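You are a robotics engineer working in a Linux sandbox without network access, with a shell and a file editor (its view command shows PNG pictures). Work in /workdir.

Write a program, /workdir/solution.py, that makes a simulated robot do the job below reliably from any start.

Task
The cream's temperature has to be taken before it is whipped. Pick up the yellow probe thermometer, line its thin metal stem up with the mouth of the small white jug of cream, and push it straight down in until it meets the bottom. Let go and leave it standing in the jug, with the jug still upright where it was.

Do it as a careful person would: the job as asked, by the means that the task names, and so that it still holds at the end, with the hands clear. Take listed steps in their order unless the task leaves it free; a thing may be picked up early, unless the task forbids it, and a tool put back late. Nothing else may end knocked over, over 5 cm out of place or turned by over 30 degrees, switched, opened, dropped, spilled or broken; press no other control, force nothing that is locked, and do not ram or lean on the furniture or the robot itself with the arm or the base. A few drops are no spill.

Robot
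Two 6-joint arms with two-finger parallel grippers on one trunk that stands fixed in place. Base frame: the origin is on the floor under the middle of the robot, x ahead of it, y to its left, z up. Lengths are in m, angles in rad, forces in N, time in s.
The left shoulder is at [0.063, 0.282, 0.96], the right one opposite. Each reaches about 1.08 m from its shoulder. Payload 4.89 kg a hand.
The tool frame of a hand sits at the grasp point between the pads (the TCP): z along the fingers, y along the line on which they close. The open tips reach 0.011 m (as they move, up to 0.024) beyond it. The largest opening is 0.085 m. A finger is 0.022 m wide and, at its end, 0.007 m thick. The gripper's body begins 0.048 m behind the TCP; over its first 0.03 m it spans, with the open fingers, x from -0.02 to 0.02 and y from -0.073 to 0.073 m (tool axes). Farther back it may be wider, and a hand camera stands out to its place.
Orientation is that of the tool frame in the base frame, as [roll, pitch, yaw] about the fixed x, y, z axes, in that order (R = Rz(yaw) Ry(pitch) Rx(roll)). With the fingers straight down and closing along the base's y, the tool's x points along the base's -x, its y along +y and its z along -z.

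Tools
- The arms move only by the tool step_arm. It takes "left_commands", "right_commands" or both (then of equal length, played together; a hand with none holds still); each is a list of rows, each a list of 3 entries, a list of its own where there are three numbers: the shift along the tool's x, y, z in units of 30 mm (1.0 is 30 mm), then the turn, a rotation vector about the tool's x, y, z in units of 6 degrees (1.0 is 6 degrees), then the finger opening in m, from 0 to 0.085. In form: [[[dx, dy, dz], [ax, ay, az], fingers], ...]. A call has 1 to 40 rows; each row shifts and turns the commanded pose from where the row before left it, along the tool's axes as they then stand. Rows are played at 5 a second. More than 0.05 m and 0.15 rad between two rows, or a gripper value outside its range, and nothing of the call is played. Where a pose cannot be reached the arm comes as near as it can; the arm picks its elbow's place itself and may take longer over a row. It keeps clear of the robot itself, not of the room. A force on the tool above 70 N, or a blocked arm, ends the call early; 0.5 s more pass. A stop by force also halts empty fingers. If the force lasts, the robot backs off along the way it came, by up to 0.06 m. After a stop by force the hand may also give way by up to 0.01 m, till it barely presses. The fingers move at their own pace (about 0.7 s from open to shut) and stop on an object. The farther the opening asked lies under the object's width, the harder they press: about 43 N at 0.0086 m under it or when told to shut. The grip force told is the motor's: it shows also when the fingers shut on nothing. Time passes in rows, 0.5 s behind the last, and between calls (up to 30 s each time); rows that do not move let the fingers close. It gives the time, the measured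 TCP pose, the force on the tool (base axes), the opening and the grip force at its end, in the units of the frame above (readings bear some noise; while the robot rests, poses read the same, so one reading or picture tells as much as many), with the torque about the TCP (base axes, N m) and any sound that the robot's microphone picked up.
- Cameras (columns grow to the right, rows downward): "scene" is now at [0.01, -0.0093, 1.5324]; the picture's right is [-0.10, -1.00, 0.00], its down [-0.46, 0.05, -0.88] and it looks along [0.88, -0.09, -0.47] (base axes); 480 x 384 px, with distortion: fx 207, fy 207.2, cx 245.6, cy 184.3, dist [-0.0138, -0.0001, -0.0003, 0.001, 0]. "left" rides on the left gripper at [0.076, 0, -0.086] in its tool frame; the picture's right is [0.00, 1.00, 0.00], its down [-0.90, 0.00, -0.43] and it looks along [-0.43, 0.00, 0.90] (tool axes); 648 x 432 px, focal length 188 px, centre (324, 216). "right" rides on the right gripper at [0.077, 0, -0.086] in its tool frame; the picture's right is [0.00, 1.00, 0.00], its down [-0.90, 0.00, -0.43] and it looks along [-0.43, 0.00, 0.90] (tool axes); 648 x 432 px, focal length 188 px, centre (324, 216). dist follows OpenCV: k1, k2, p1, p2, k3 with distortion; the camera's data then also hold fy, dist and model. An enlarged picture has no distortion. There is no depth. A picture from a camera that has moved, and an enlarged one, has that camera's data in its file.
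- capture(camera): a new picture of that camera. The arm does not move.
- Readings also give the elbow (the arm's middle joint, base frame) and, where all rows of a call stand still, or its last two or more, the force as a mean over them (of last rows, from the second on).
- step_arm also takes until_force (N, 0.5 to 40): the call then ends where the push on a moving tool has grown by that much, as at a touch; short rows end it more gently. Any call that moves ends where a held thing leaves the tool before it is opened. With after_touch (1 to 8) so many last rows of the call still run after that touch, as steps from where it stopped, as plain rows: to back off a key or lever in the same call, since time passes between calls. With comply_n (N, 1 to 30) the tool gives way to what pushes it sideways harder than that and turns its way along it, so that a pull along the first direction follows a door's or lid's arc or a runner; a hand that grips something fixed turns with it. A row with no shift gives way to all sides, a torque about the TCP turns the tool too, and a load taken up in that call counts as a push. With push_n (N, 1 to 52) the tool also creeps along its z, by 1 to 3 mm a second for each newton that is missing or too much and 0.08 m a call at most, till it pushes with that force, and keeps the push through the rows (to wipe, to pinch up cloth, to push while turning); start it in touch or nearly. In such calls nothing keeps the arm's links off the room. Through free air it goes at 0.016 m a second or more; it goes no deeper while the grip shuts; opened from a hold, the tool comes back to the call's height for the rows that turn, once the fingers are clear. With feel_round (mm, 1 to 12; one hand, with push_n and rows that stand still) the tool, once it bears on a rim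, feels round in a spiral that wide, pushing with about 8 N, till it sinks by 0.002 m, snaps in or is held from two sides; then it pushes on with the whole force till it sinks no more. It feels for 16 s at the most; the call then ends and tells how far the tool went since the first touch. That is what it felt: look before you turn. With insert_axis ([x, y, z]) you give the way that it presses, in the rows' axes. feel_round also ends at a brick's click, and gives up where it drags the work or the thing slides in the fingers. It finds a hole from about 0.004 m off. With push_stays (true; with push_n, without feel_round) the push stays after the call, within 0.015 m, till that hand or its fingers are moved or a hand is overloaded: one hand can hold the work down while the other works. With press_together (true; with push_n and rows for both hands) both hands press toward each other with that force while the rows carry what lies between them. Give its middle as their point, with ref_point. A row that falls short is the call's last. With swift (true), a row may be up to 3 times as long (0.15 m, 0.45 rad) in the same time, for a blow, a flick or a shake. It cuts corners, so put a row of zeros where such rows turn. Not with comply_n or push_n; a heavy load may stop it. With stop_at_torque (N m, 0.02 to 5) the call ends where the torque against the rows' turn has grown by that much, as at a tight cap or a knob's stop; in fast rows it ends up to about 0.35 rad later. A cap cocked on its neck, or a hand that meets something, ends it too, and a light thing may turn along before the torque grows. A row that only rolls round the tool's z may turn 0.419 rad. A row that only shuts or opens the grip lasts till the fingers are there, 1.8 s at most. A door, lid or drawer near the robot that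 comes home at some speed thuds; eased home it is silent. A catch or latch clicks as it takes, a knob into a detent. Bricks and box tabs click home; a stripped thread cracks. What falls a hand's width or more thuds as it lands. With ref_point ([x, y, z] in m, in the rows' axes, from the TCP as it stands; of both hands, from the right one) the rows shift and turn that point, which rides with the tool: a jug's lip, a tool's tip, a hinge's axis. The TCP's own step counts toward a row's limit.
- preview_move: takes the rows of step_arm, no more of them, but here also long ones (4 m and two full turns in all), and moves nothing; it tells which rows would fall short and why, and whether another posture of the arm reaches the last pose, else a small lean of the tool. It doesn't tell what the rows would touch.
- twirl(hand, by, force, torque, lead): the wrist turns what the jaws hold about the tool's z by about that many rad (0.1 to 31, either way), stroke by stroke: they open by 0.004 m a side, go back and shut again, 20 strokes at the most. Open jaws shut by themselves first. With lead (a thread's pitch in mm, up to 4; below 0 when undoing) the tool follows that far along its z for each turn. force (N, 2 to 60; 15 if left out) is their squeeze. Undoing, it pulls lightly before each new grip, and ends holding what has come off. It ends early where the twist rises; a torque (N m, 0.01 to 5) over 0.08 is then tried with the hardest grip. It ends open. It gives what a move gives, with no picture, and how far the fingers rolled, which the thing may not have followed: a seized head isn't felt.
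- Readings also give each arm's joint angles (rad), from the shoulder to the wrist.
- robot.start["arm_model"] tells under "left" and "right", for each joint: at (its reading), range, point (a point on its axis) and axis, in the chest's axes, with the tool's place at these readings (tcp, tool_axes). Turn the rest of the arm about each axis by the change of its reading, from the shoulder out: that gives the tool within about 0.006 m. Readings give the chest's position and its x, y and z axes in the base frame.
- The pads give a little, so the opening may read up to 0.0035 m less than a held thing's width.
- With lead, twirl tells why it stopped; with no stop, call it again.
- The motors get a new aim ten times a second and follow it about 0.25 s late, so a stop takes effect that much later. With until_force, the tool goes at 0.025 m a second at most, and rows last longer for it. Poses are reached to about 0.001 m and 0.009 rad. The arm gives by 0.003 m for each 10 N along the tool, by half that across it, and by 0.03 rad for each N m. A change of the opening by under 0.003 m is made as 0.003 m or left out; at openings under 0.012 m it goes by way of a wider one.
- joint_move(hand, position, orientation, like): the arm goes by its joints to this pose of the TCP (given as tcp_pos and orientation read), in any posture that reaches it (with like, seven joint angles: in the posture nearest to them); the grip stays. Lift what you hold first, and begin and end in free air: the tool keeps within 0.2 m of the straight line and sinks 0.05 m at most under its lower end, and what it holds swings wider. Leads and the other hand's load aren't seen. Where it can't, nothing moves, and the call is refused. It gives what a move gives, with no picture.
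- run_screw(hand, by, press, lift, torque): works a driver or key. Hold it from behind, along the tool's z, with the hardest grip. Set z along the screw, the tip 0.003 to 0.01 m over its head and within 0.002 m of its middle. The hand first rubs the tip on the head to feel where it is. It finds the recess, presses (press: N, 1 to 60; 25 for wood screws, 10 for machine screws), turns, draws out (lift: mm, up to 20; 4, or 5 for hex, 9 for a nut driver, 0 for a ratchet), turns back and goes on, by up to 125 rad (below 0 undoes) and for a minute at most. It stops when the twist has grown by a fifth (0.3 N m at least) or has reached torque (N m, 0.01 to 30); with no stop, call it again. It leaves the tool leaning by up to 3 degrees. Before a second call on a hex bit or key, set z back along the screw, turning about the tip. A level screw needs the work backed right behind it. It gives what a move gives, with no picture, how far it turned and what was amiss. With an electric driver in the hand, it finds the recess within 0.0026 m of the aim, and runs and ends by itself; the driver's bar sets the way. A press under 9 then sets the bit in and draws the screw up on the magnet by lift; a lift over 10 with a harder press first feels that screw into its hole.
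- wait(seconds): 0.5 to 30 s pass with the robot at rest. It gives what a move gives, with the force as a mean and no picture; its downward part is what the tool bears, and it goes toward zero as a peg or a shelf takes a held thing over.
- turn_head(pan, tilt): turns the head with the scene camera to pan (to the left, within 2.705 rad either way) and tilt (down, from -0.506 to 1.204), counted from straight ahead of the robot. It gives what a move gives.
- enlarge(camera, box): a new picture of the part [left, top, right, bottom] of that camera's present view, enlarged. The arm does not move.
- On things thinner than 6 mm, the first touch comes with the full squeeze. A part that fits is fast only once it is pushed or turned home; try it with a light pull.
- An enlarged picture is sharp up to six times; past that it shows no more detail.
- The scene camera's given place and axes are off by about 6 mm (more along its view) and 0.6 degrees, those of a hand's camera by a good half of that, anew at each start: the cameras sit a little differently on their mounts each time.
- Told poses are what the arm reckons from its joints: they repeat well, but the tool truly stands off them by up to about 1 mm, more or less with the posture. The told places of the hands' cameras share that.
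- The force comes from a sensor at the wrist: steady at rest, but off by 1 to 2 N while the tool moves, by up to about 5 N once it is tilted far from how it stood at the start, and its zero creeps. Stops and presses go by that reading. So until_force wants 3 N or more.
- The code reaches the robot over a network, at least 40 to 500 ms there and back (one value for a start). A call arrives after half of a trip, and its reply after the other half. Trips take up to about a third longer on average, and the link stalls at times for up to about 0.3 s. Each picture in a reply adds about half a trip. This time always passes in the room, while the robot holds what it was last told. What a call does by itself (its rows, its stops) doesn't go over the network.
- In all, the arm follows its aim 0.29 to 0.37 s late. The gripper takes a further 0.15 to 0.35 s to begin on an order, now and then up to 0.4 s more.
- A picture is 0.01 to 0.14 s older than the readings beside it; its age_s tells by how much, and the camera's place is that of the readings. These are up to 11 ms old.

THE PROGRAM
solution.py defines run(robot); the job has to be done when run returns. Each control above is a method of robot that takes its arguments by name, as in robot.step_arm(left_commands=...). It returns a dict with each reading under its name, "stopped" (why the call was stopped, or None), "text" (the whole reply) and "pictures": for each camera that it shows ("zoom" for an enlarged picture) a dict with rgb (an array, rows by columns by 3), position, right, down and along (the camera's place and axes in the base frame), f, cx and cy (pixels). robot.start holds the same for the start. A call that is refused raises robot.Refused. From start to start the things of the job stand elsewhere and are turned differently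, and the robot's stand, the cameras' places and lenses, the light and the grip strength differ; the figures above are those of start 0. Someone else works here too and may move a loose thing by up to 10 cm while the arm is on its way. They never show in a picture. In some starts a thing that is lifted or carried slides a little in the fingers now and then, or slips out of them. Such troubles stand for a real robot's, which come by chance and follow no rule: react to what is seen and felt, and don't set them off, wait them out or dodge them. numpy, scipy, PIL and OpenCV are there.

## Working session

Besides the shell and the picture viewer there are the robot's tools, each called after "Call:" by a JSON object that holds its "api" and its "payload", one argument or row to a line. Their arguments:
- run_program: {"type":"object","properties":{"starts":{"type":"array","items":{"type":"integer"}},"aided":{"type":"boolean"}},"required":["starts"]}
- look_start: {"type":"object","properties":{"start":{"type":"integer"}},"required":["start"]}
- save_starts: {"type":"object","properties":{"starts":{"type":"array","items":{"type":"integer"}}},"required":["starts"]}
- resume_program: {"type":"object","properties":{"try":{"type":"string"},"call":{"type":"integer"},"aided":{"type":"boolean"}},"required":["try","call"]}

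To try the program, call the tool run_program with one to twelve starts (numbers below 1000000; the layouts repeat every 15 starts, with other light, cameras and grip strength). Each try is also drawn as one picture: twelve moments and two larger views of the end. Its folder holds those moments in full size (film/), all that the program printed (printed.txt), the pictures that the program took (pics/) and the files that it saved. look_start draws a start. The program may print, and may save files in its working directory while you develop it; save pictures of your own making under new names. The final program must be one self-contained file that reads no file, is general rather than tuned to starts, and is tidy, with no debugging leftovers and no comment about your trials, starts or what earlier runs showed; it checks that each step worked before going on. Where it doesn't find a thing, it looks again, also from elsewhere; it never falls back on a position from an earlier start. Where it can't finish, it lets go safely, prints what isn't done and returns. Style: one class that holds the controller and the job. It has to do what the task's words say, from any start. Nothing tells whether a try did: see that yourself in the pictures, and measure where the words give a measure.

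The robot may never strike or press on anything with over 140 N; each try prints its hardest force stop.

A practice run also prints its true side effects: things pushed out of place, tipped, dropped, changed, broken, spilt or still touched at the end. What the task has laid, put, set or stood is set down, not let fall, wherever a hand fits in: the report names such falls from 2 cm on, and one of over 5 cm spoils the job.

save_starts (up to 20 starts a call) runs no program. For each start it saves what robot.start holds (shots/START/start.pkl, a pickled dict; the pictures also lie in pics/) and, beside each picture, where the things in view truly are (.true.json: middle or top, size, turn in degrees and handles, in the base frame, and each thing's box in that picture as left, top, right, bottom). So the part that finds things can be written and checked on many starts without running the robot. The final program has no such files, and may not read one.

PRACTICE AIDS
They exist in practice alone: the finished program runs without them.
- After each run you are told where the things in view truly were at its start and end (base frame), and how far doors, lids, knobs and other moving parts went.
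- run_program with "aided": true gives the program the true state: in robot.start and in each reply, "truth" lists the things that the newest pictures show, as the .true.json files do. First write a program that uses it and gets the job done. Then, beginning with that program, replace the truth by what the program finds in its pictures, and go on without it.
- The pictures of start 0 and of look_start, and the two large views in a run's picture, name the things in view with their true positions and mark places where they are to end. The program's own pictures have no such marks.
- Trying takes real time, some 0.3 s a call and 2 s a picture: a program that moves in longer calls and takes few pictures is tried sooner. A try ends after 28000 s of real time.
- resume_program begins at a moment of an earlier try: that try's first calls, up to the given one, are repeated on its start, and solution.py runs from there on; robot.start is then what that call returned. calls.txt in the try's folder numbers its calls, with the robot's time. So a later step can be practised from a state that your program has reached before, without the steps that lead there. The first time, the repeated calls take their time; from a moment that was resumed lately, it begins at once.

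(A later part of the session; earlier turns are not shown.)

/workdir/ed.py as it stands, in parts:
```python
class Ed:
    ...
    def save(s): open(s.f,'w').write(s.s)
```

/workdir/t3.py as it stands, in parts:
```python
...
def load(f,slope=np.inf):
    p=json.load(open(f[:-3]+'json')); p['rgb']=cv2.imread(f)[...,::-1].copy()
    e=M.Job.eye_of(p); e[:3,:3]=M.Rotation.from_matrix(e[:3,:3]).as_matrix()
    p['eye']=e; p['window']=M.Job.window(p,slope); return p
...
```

View /workdir/runs/037_start411/film.png

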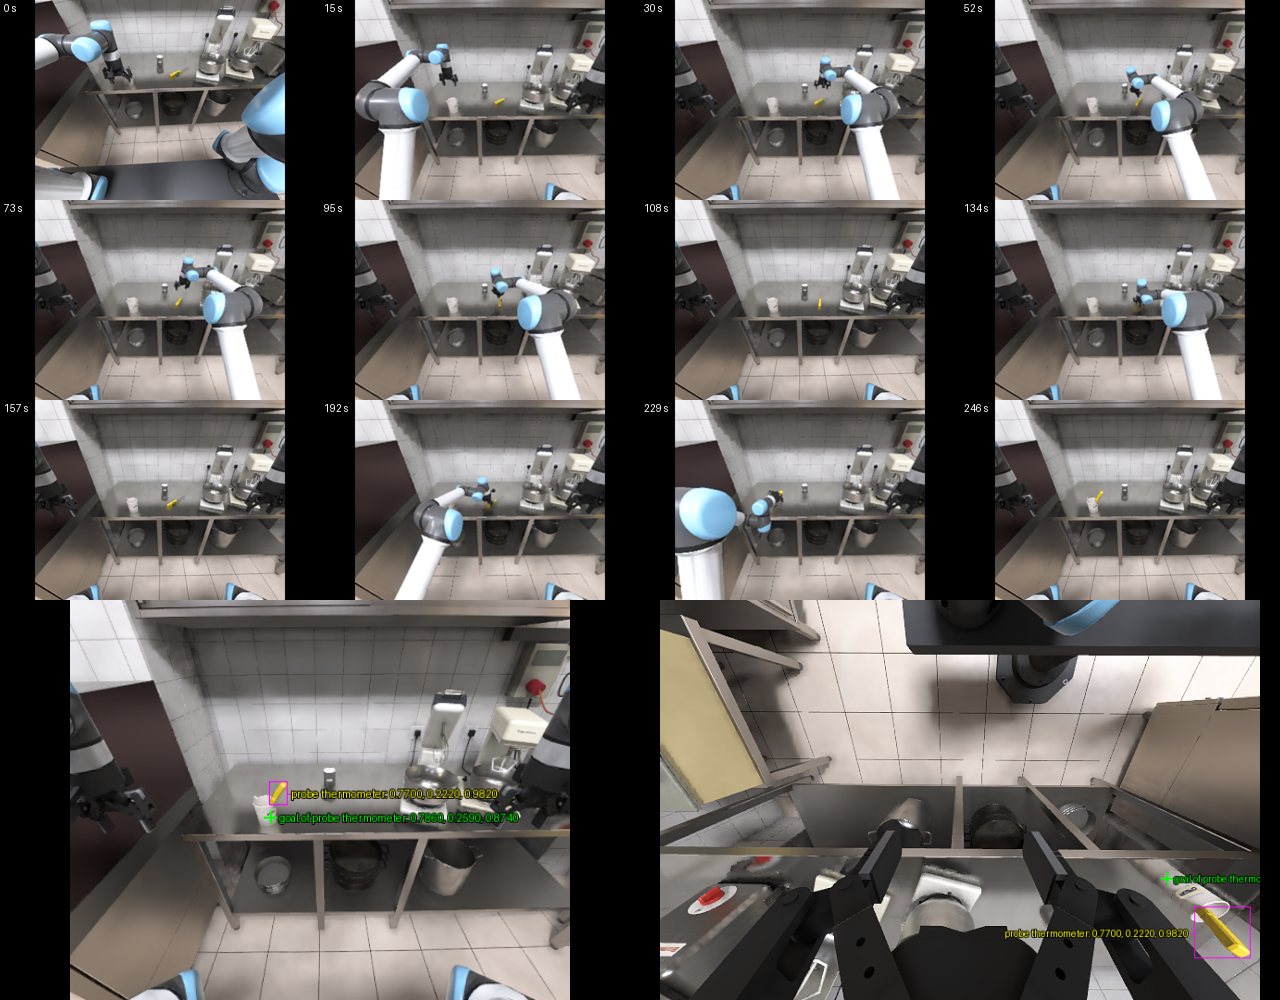

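Call:
{"api": "run_program", "payload": {
  "starts": [415,416,418,7500,7501,7502,7505,7508,7511,7512,7513,7514]
}}

```text
start 415: the program ran to its end; ended at 103 s after 57 calls; force stops 0; side effects: none; picture: runs/038_start415/film.png
truly, at the start (base frame, m): probe thermometer middle [0.772, -0.211, 0.882], turned -14.0 degrees; cream jug top [0.867, 0.072, 0.874], turned 152.0 degrees; cream whipper whisk middle [0.801, -0.478, 1.192], turned to 0.0 degrees (shut 0.0, open 360.0); jug of cream middle [0.887, 0.061, 0.925], turned 152.0 degrees
truly, at the end (base frame, m): probe thermometer middle [0.835, 0.049, 0.982], turned 37.0 degrees; cream jug top [0.867, 0.072, 0.874], turned 152.0 degrees; cream whipper whisk middle [0.801, -0.478, 1.192], turned to 0.0 degrees (shut 0.0, open 360.0)
truly, parts that move: cream whipper whisk turns from 0 (shut) to 360 (open) degrees: 0 at the start, 0 to 0 on the way, 0 at the end
Done: the thermometer stands on the bottom of the jug, resting against its rim.

start 416: the program ran to its end; ended at 264 s after 152 calls; force stops 0; side effects: none; picture: runs/038_start416/film.png
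truly, at the start (base frame, m): probe thermometer middle [0.837, -0.09, 0.882], turned -144.0 degrees; cream jug top [1.013, 0.143, 0.874], turned -121.0 degrees; cream whipper whisk middle [0.801, -0.428, 1.192], turned to 0.0 degrees (shut 0.0, open 360.0); whipper bowl middle [0.843, -0.443, 0.969], turned -90.0 degrees; cream whipper middle [0.895, -0.462, 0.987], turned -110.0 degrees; cream whipper head middle [0.972, -0.49, 1.239], turned to 55.0 degrees (shut 0.0, open 55.0)
truly, at the end (base frame, m): probe thermometer middle [0.986, 0.114, 0.982], turned 53.0 degrees; cream jug top [1.013, 0.143, 0.874], turned -121.0 degrees; cream whipper whisk middle [0.801, -0.428, 1.192], turned to 0.0 degrees (shut 0.0, open 360.0)
truly, parts that move: cream whipper whisk turns from 0 (shut) to 360 (open) degrees: 0 at the start, 0 to 0 on the way, 0 at the end; cream whipper head turns from 0 (shut) to 55 (open) degrees: 55 at the start, 55 to 55 on the way, 55 at the end
Done: the thermometer stands on the bottom of the jug, resting against its rim.

start 418: the program ran to its end; ended at 114 s after 61 calls; force stops 0; side effects: none; picture: runs/038_start418/film.png
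truly, at the start (base frame, m): probe thermometer middle [0.864, -0.105, 0.882], turned -14.0 degrees; cream jug top [1.04, 0.272, 0.874], turned 144.0 degrees; cream whipper whisk middle [0.801, -0.478, 1.192], turned to 0.0 degrees (shut 0.0, open 360.0)
truly, at the end (base frame, m): probe thermometer middle [1.028, 0.236, 0.983], turned 72.0 degrees; cream jug top [1.041, 0.274, 0.874], turned 143.0 degrees; cream whipper whisk middle [0.801, -0.478, 1.192], turned to 0.0 degrees (shut 0.0, open 360.0)
truly, parts that move: cream whipper whisk turns from 0 (shut) to 360 (open) degrees: 0 at the start, 0 to 0 on the way, 0 at the end
Done: the thermometer stands on the bottom of the jug, resting against its rim.

start 7500: the program ran to its end; ended at 92 s after 56 calls; force stops 0; side effects: none; picture: runs/038_start7500/film.png
truly, at the start (base frame, m): probe thermometer middle [0.811, -0.224, 0.882], turned -122.0 degrees; cream jug top [0.7, 0.273, 0.874], turned -122.0 degrees; jug of cream middle [0.712, 0.292, 0.925], turned -122.0 degrees; cream whipper whisk middle [0.801, -0.478, 1.192], turned to 0.0 degrees (shut 0.0, open 360.0)
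truly, at the end (base frame, m): probe thermometer middle [0.721, 0.305, 0.982], turned -120.0 degrees; cream jug top [0.699, 0.271, 0.874], turned -122.0 degrees; cream whipper whisk middle [0.801, -0.478, 1.192], turned to 0.0 degrees (shut 0.0, open 360.0)
truly, parts that move: cream whipper whisk turns from 0 (shut) to 360 (open) degrees: 0 at the start, 0 to 0 on the way, 0 at the end; cream whipper head turns from 0 (shut) to 55 (open) degrees: 55 at the start, 55 to 55 on the way, 55 at the end
Done: the thermometer stands on the bottom of the jug, resting against its rim.

start 7501: the program ran to its end; ended at 171 s after 86 calls; force stops 0; side effects: none; picture: runs/038_start7501/film.png
truly, at the start (base frame, m): probe thermometer middle [0.902, 0.005, 0.882], turned 175.0 degrees; cream jug top [0.801, 0.14, 0.874], turned 137.0 degrees; jug of cream middle [0.818, 0.124, 0.925], turned 137.0 degrees; cream whipper whisk middle [0.851, -0.478, 1.192], turned to 0.0 degrees (shut 0.0, open 360.0)
truly, at the end (base frame, m): probe thermometer middle [0.833, 0.162, 0.982], turned -142.0 degrees; cream jug top [0.8, 0.139, 0.874], turned 137.0 degrees
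truly, parts that move: cream whipper whisk turns from 0 (shut) to 360 (open) degrees: 0 at the start, 0 to 0 on the way, 0 at the end
Done: the thermometer stands on the bottom of the jug, resting against its rim.

start 7502: the program ran to its end; ended at 158 s after 88 calls; force stops 0; side effects: none; picture: runs/038_start7502/film.png
truly, at the start (base frame, m): probe thermometer middle [0.761, -0.113, 0.882], turned -125.0 degrees; cream jug top [0.704, 0.249, 0.874], turned 147.0 degrees; jug of cream middle [0.723, 0.236, 0.925], turned 147.0 degrees; cream whipper whisk middle [0.751, -0.528, 1.192], turned to 0.0 degrees (shut 0.0, open 360.0); sugar dredger middle [0.908, -0.15, 0.917], turned -90.0 degrees
truly, at the end (base frame, m): probe thermometer middle [0.688, 0.215, 0.983], turned 70.0 degrees; cream jug top [0.705, 0.251, 0.874], turned 146.0 degrees; cream whipper whisk middle [0.751, -0.528, 1.192], turned to 0.0 degrees (shut 0.0, open 360.0)
truly, parts that move: cream whipper whisk turns from 0 (shut) to 360 (open) degrees: 0 at the start, 0 to 0 on the way, 0 at the end
Done: the thermometer stands on the bottom of the jug, resting against its rim.

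start 7505: the program ran to its end; ended at 220 s after 114 calls; force stops 0; side effects: none; picture: runs/038_start7505/film.png
truly, at the start (base frame, m): probe thermometer middle [0.945, -0.091, 0.882], turned -63.0 degrees; cream whipper whisk middle [0.851, -0.428, 1.192], turned to 0.0 degrees (shut 0.0, open 360.0); jug of cream middle [0.756, 0.008, 0.925], turned -131.0 degrees; whipper bowl middle [0.893, -0.443, 0.969], turned -90.0 degrees
truly, at the end (base frame, m): probe thermometer middle [0.701, -0.007, 0.982], turned -2.0 degrees; cream jug top [0.741, -0.009, 0.874], turned -131.0 degrees
truly, parts that move: cream whipper whisk turns from 0 (shut) to 360 (open) degrees: 0 at the start, 0 to 0 on the way, 0 at the end
Done: the thermometer stands on the bottom of the jug, resting against its rim.

start 7508: the program ran to its end; ended at 175 s after 106 calls; force stops 0; side effects: none; picture: runs/038_start7508/film.png
truly, at the start (base frame, m): probe thermometer middle [0.788, 0.184, 0.882], turned 132.0 degrees; cream jug top [0.958, 0.396, 0.874], turned -26.0 degrees
truly, at the end (base frame, m): probe thermometer middle [0.985, 0.424, 0.982], turned -139.0 degrees; cream jug top [0.958, 0.395, 0.874], turned -26.0 degrees
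Done: the thermometer stands on the bottom of the jug, resting against its rim.

start 7511: the program ran to its end; ended at 238 s after 119 calls; force stops 0; side effects: none; picture: runs/038_start7511/film.png
truly, at the start (base frame, m): probe thermometer middle [0.837, -0.09, 0.882], turned -144.0 degrees; cream jug top [1.013, 0.143, 0.874], turned -121.0 degrees; cream whipper whisk middle [0.801, -0.428, 1.192], turned to 0.0 degrees (shut 0.0, open 360.0); whipper bowl middle [0.843, -0.443, 0.969], turned -90.0 degrees
truly, at the end (base frame, m): probe thermometer middle [0.988, 0.111, 0.982], turned 48.0 degrees; cream jug top [1.013, 0.143, 0.874], turned -121.0 degrees; cream whipper whisk middle [0.801, -0.428, 1.192], turned to 0.0 degrees (shut 0.0, open 360.0)
truly, parts that move: cream whipper whisk turns from 0 (shut) to 360 (open) degrees: 0 at the start, 0 to 0 on the way, 0 at the end; cream whipper head turns from 0 (shut) to 55 (open) degrees: 55 at the start, 55 to 55 on the way, 55 at the end
Done: the thermometer stands on the bottom of the jug, resting against its rim.

start 7512: the program ran to its end; ended at 174 s after 84 calls; force stops 0; side effects: none; picture: runs/038_start7512/film.png
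truly, at the start (base frame, m): probe thermometer middle [0.851, -0.276, 0.882], turned 158.0 degrees; cream jug top [0.86, 0.163, 0.874], turned -139.0 degrees; cream whipper whisk middle [0.801, -0.478, 1.192], turned to 0.0 degrees (shut 0.0, open 360.0); whipper bowl middle [0.843, -0.493, 0.969], turned -90.0 degrees; jug of cream middle [0.877, 0.178, 0.925], turned -139.0 degrees; cream whipper head middle [0.972, -0.54, 1.239], turned to 55.0 degrees (shut 0.0, open 55.0); cream whipper middle [0.895, -0.512, 0.987], turned -110.0 degrees
truly, at the end (base frame, m): probe thermometer middle [0.897, 0.159, 0.983], turned 173.0 degrees; cream jug top [0.857, 0.163, 0.874], turned -139.0 degrees; cream whipper whisk middle [0.801, -0.478, 1.192], turned to 0.0 degrees (shut 0.0, open 360.0)
truly, parts that move: cream whipper whisk turns from 0 (shut) to 360 (open) degrees: 0 at the start, 0 to 0 on the way, 0 at the end; cream whipper head turns from 0 (shut) to 55 (open) degrees: 55 at the start, 55 to 55 on the way, 55 at the end
Done: the thermometer stands on the bottom of the jug, resting against its rim.

start 7513: the program ran to its end; ended at 116 s after 57 calls; force stops 0; side effects: none; picture: runs/038_start7513/film.png
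truly, at the start (base frame, m): probe thermometer middle [0.864, -0.105, 0.882], turned -14.0 degrees; cream jug top [1.04, 0.272, 0.874], turned 144.0 degrees; cream whipper whisk middle [0.801, -0.478, 1.192], turned to 0.0 degrees (shut 0.0, open 360.0); whipper bowl middle [0.843, -0.493, 0.969], turned -90.0 degrees
truly, at the end (base frame, m): probe thermometer middle [1.028, 0.237, 0.982], turned 75.0 degrees; cream jug top [1.041, 0.274, 0.874], turned 143.0 degrees; cream whipper whisk middle [0.801, -0.478, 1.192], turned to 0.0 degrees (shut 0.0, open 360.0)
truly, parts that move: cream whipper whisk turns from 0 (shut) to 360 (open) degrees: 0 at the start, 0 to 0 on the way, 0 at the end
Done: the thermometer stands on the bottom of the jug, resting against its rim.

start 7514: the program ran to its end; ended at 173 s after 91 calls; force stops 0; side effects: none; picture: runs/038_start7514/film.png
truly, at the start (base frame, m): probe thermometer middle [0.84, -0.276, 0.882], turned 17.0 degrees; cream jug top [1.091, 0.298, 0.874], turned 161.0 degrees
truly, at the end (base frame, m): probe thermometer middle [1.08, 0.26, 0.982], turned 79.0 degrees; cream jug top [1.091, 0.299, 0.874], turned 161.0 degrees
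truly, parts that move: cream whipper whisk turns from 0 (shut) to 360 (open) degrees: 0 at the start, 0 to 0 on the way, 0 at the end; cream whipper head turns from 0 (shut) to 55 (open) degrees: 55 at the start, 55 to 55 on the way, 55 at the end
Done: the thermometer stands on the bottom of the jug, resting against its rim.
```

```bash
cd /workdir && cat > seq2.py <<'E'
import sys,glob,re
for d in sys.argv[1:]:
    L=[l.split() for l in open(d+'/calls.txt')]
    s=''.join({'step_arm':'m','enlarge':'e','capture':'C','turn_head':'h'}[l[3]] for l in L)
    runs=[len(m.group(1)) for m in re.finditer(r'(m*)C',s)]
    print(d.split('/')[-1],runs,s.replace('Ceeee',' |'))
E
echo "reference (logged):"; python3 seq2.py runs/036_start30 runs/036_start42 | cut -c1-400; echo; python3 seq2.py runs/037_* runs/038_*
```

```text
reference (logged):
036_start30 [2, 0, 7, 4, 10, 4, 10, 4, 8, 8, 6, 8] hmm |meme |mememmmmemmmmmmm |emememmmmemmmm |emememmmmemmmmmmmmmm |ememmemmmmemeemmmm |emememmmmemmmmmmmmmm |ememmemmmmemeemmmm |ememmemmmmemeemeeemeeemeeemmeeemmmmmmmm |emememmemeemmeemeeemeeemmeeemmmmmmmm |emememmemmmmmm |emememmemeemmeemeeemeeemmeeemmmmmmmm |e
036_start42 [2, 0, 7, 7, 4, 8, 8, 8] hmm |meme |memememmmmemmmmmmm |emememmmmemmeemeemmmmmmm |emememmmmemeemmmm |emememmmmemeemeeemeeemeeemmeeemmmmmmmm |emememmemeemmeemeeemeeemmeeemmmmmmmm |emememmemeemmeemeeemeeemeeemmeeemmmmmmmm |e

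037_start405 [2, 0, 8] hmm |meme |mememmmmemeemeeemeeemmeeemmmmmmmm |e
037_start406 [2, 0, 10, 8] hmm |meme |mememmmmemmmmmmmmmm |emememmmmemeemeeemeeemmeeemmmmmmmm |e
037_start407 [2, 0, 8] hmm |meme |mememmmmemeemeeemeeemmeeemmmmmmmm |e
037_start408 [2, 0, 4, 4, 8] hmm |meme |mememmmm |emememmmmemeemmmm |emememmmmemeemeeemeeemmeeemmmmmmmm |e
037_start409 [2, 0, 5, 4, 10, 8] hmm |meme |memmemmmmemmmmm |emememmmmemeemmmm |ememmemmmmemmmmmmmmmm |emememmmmemeemeeemeeemeeemmeeemmmmmmmm |e
037_start410 [2, 0, 1, 10, 8] hmm |meme |memmem |emememmmmemmmmmmmmmm |emememmmmemeemeeemeeemeeemmeeemmmmmmmm |e
037_start411 [2, 0, 4, 4, 4, 8] hmm |meme |mememmmmemeemmmm |emememmmmemeemmmm |emememmmmemeemeeemmmm |ememmemmmmemeemeeemeeemeeemmeeemmmmmmmm |e
037_start412 [2, 0, 10, 8] hmm |meme |mememmmmemmmmmmmmmm |emememmmmemeemeeemeeemmeeemmmmmmmm |e
037_start413 [2, 0, 2, 10, 8] hmm |meme |mememmmmemm |emememmmmemmmmmmmmmm |emememmmmemeemeeemeeemeeemmeeemmmmmmmm |e
037_start414 [2, 0, 8] hmm |meme |mememmmmemeemeeemeeemmeeemmmmmmmm |e
037_start417 [2, 0, 7, 8] hmm |meme |memmemmmmemmeemeemmmmmmm |emememmmmemeemeeemeeemmeeemmmmmmmm |e
037_start419 [2, 0, 7, 8] hmm |meme |mememmmmemmeemmeemmmmmmm |ememmemmmmemeemeeemeeemeeemmeeemmmmmmmm |e
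038_start415 [2, 0, 8] hmm |meme |memmemmmmemeemeeemeeemmeeemmmmmmmm |e
038_start416 [2, 0, 10, 4, 4, 4, 8] hmm |meme |mememmmmemmmmmmmmmm |ememmemmmmemeemmmm |emememmmmemeemmmm |emememmmmemeemmmm |emememmmmemeemeeemeeemeeemmeeemmmmmmmm |e
038_start418 [2, 0, 8] hmm |meme |memmemmmmemeemeeemeeemeeemmeeemmmmmmmm |e
038_start7500 [2, 0, 8] hmm |meme |mememmmmemeemeeemeeemmeeemmmmmmmm |e
038_start7501 [2, 0, 7, 8] hmm |meme |mememmmmemmeemmeemmmmmmm |emememmmmemeemeeemeeemmeeemmmmmmmm |e
038_start7502 [2, 0, 10, 8] hmm |meme |memememmmmemmmmmmmmmm |ememmemmmmemeemeeemeeemeeemmeeemmmmmmmm |e
038_start7505 [2, 0, 7, 2, 8] hmm |meme |mememmmmemmeemeemmmmmmm |emememmmmemm |emememmmmemeemeeemeeemeeemeeemeeemmeeemmmmmmmm |e
038_start7508 [2, 0, 2, 7, 8] hmm |meme |mememmmmemm |emememmmmemmeemeemmmmmmm |emememmmmemeemeeemeeemeeemmeeemmmmmmmm |e
038_start7511 [2, 0, 2, 5, 10, 8] hmm |meme |mememmmmemm |emememmmmemmmmm |emememmmmemmmmmmmmmm |ememmemmmmemeemeeemeeemmeeemmmmmmmm |e
038_start7512 [2, 0, 8, 8] hmm |meme |memmemmmmemmeemmmmmmmm |emememmmmemeemeeemeeemmeeemmmmmmmm |e
038_start7513 [2, 0, 8] hmm |meme |memmemmmmemeemeeemeeemmeeemmmmmmmm |e
038_start7514 [2, 0, 7, 8] hmm |meme |mememmmmemmeemmeemmmmmmm |ememmemmmmemeemeeemeeemeeemmeeemmmmmmmm |e
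```

```bash
cd /workdir && python3 - <<'E'
import glob,json,numpy as np,cv2
from PIL import Image,ImageDraw
ds=sorted(glob.glob('runs/037_*')+glob.glob('runs/038_*'))
tiles=[]
for d in ds:
    f=sorted(glob.glob(d+'/pics/*_zoom.png'))[-1]
    im=Image.open(f).convert('RGB').resize((260,208));ImageDraw.Draw(im).text((3,3),d[9:],fill=(0,255,0));tiles.append(im)
M=Image.new('RGB',(260*6,208*4))
for i,t in enumerate(tiles): M.paste(t,(260*(i%6),208*(i//6)))
M.save('m.png')
E
```

```text
(no output)
```

View /workdir/m.png

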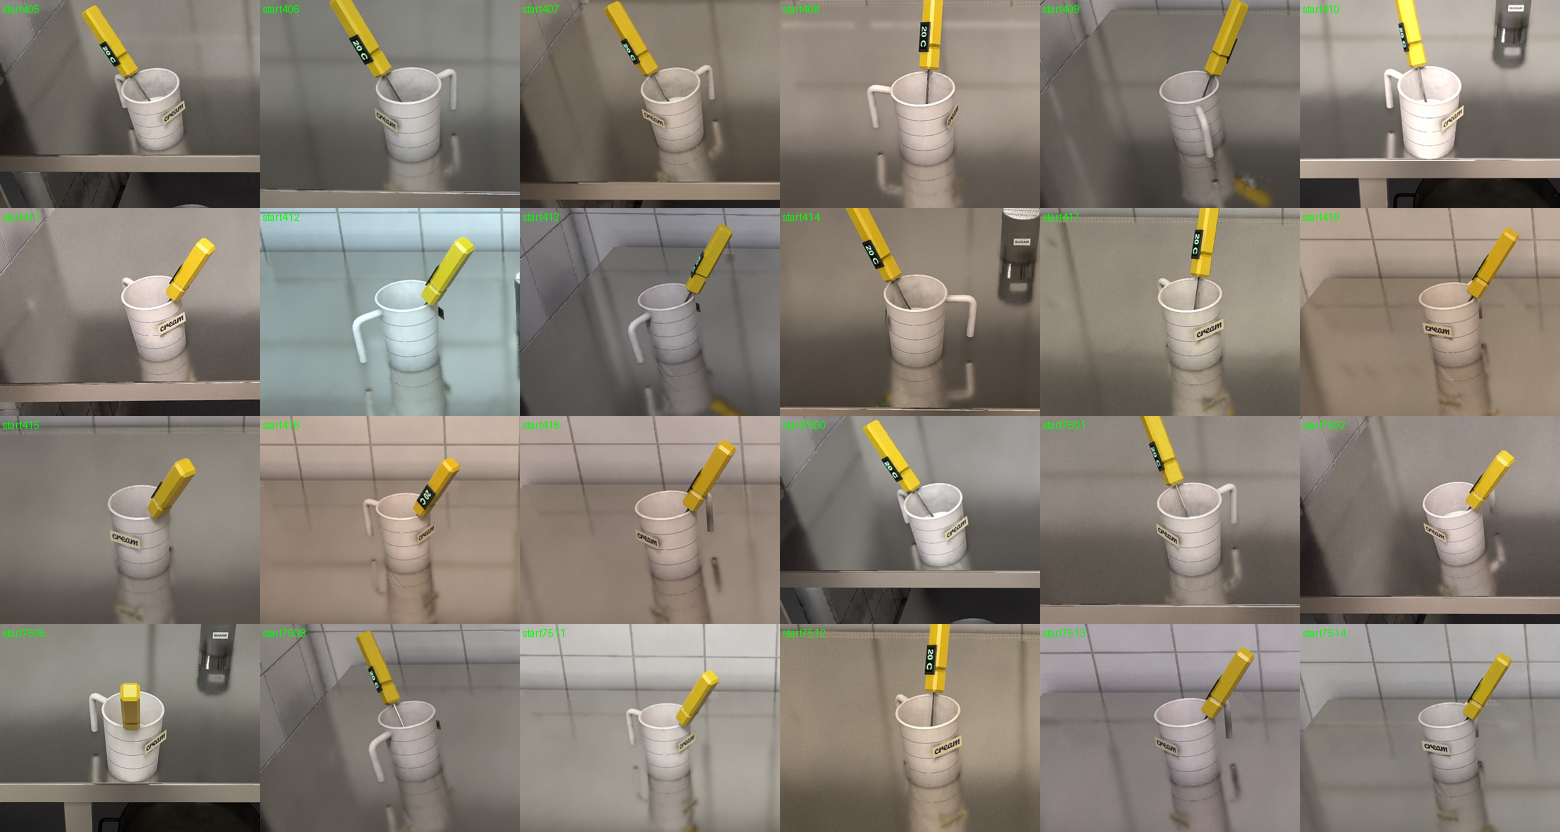

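```bash
cd /workdir && python3 - <<'E'
import glob,json,re
from PIL import Image,ImageDraw
rows=[]
for d,k in (('037_start408',2),('037_start410',2),('037_start413',2),('038_start7505',3),('038_start7508',2),('038_start7511',2)):
    fs=sorted(glob.glob(f'runs/{d}/pics/*.png'))[3:]
    idx=[i for i,f in enumerate(fs) if f.endswith('scene.png')]
    a,b=idx[k-1],idx[k]
    seg=[f for f in fs[a+5:b] if json.load(open(f[:-3]+'json'))['position'][0]>0.3]
    nxt=[f for f in fs[b+5:] if json.load(open(f[:-3]+'json'))['position'][0]>0.3][:1]
    rows.append((d,(seg+nxt)[-4:]))
W,H=360,240
M=Image.new('RGB',(W*4,H*len(rows)))
for r,(d,fs) in enumerate(rows):
    for c,f in enumerate(fs):
        im=Image.open(f).convert('RGB').resize((W,H));ImageDraw.Draw(im).text((3,3),d+' '+f.split('/')[-1],fill=(255,0,0));M.paste(im,(W*c,H*r))
M.save('m.png')
E
```

```text
(no output)
```

View /workdir/m.png

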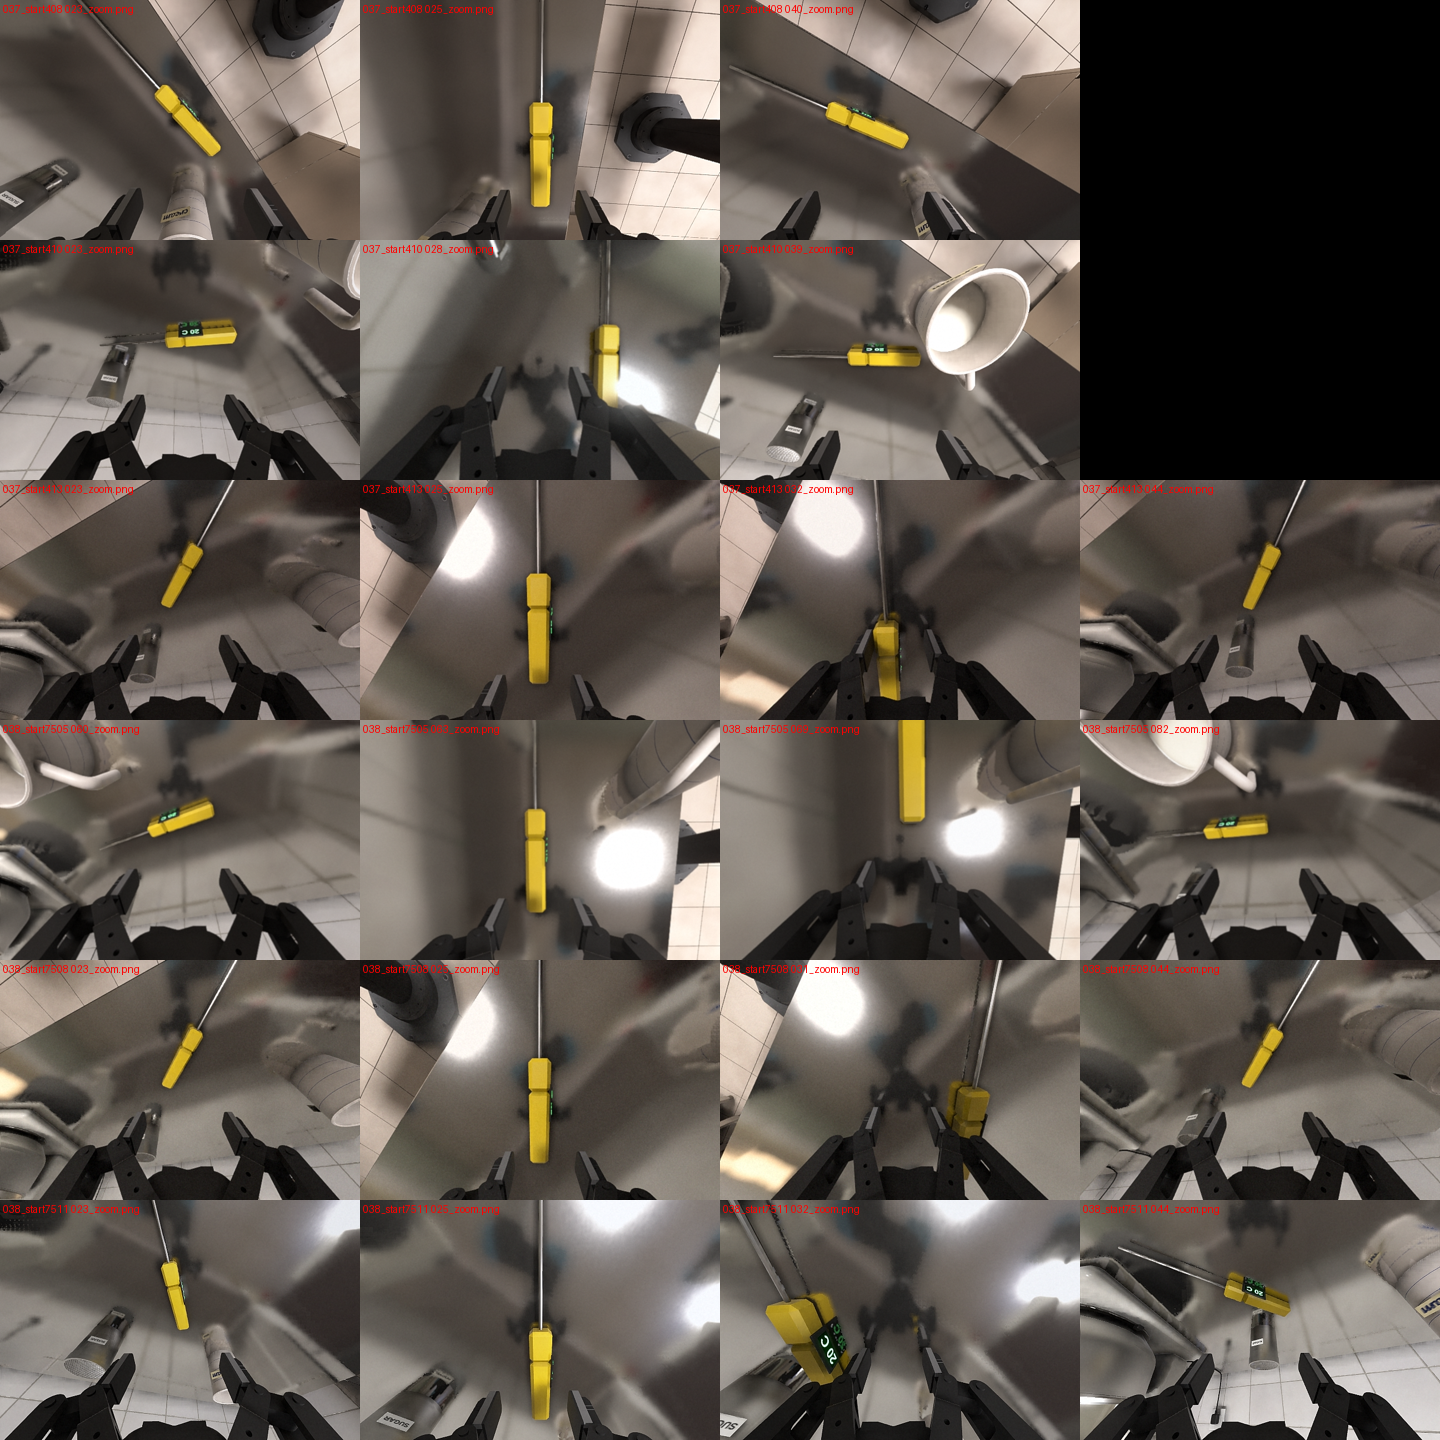

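```bash
cd /workdir && cmp solution.py runs/038_start7514/solution.py && cmp solution.py runs/037_start405/solution.py && echo "same as tested" && grep -c "open(\|truth\|DEBUG" solution.py; wc -l solution.py
```

```text
same as tested
0
1177 solution.py
```

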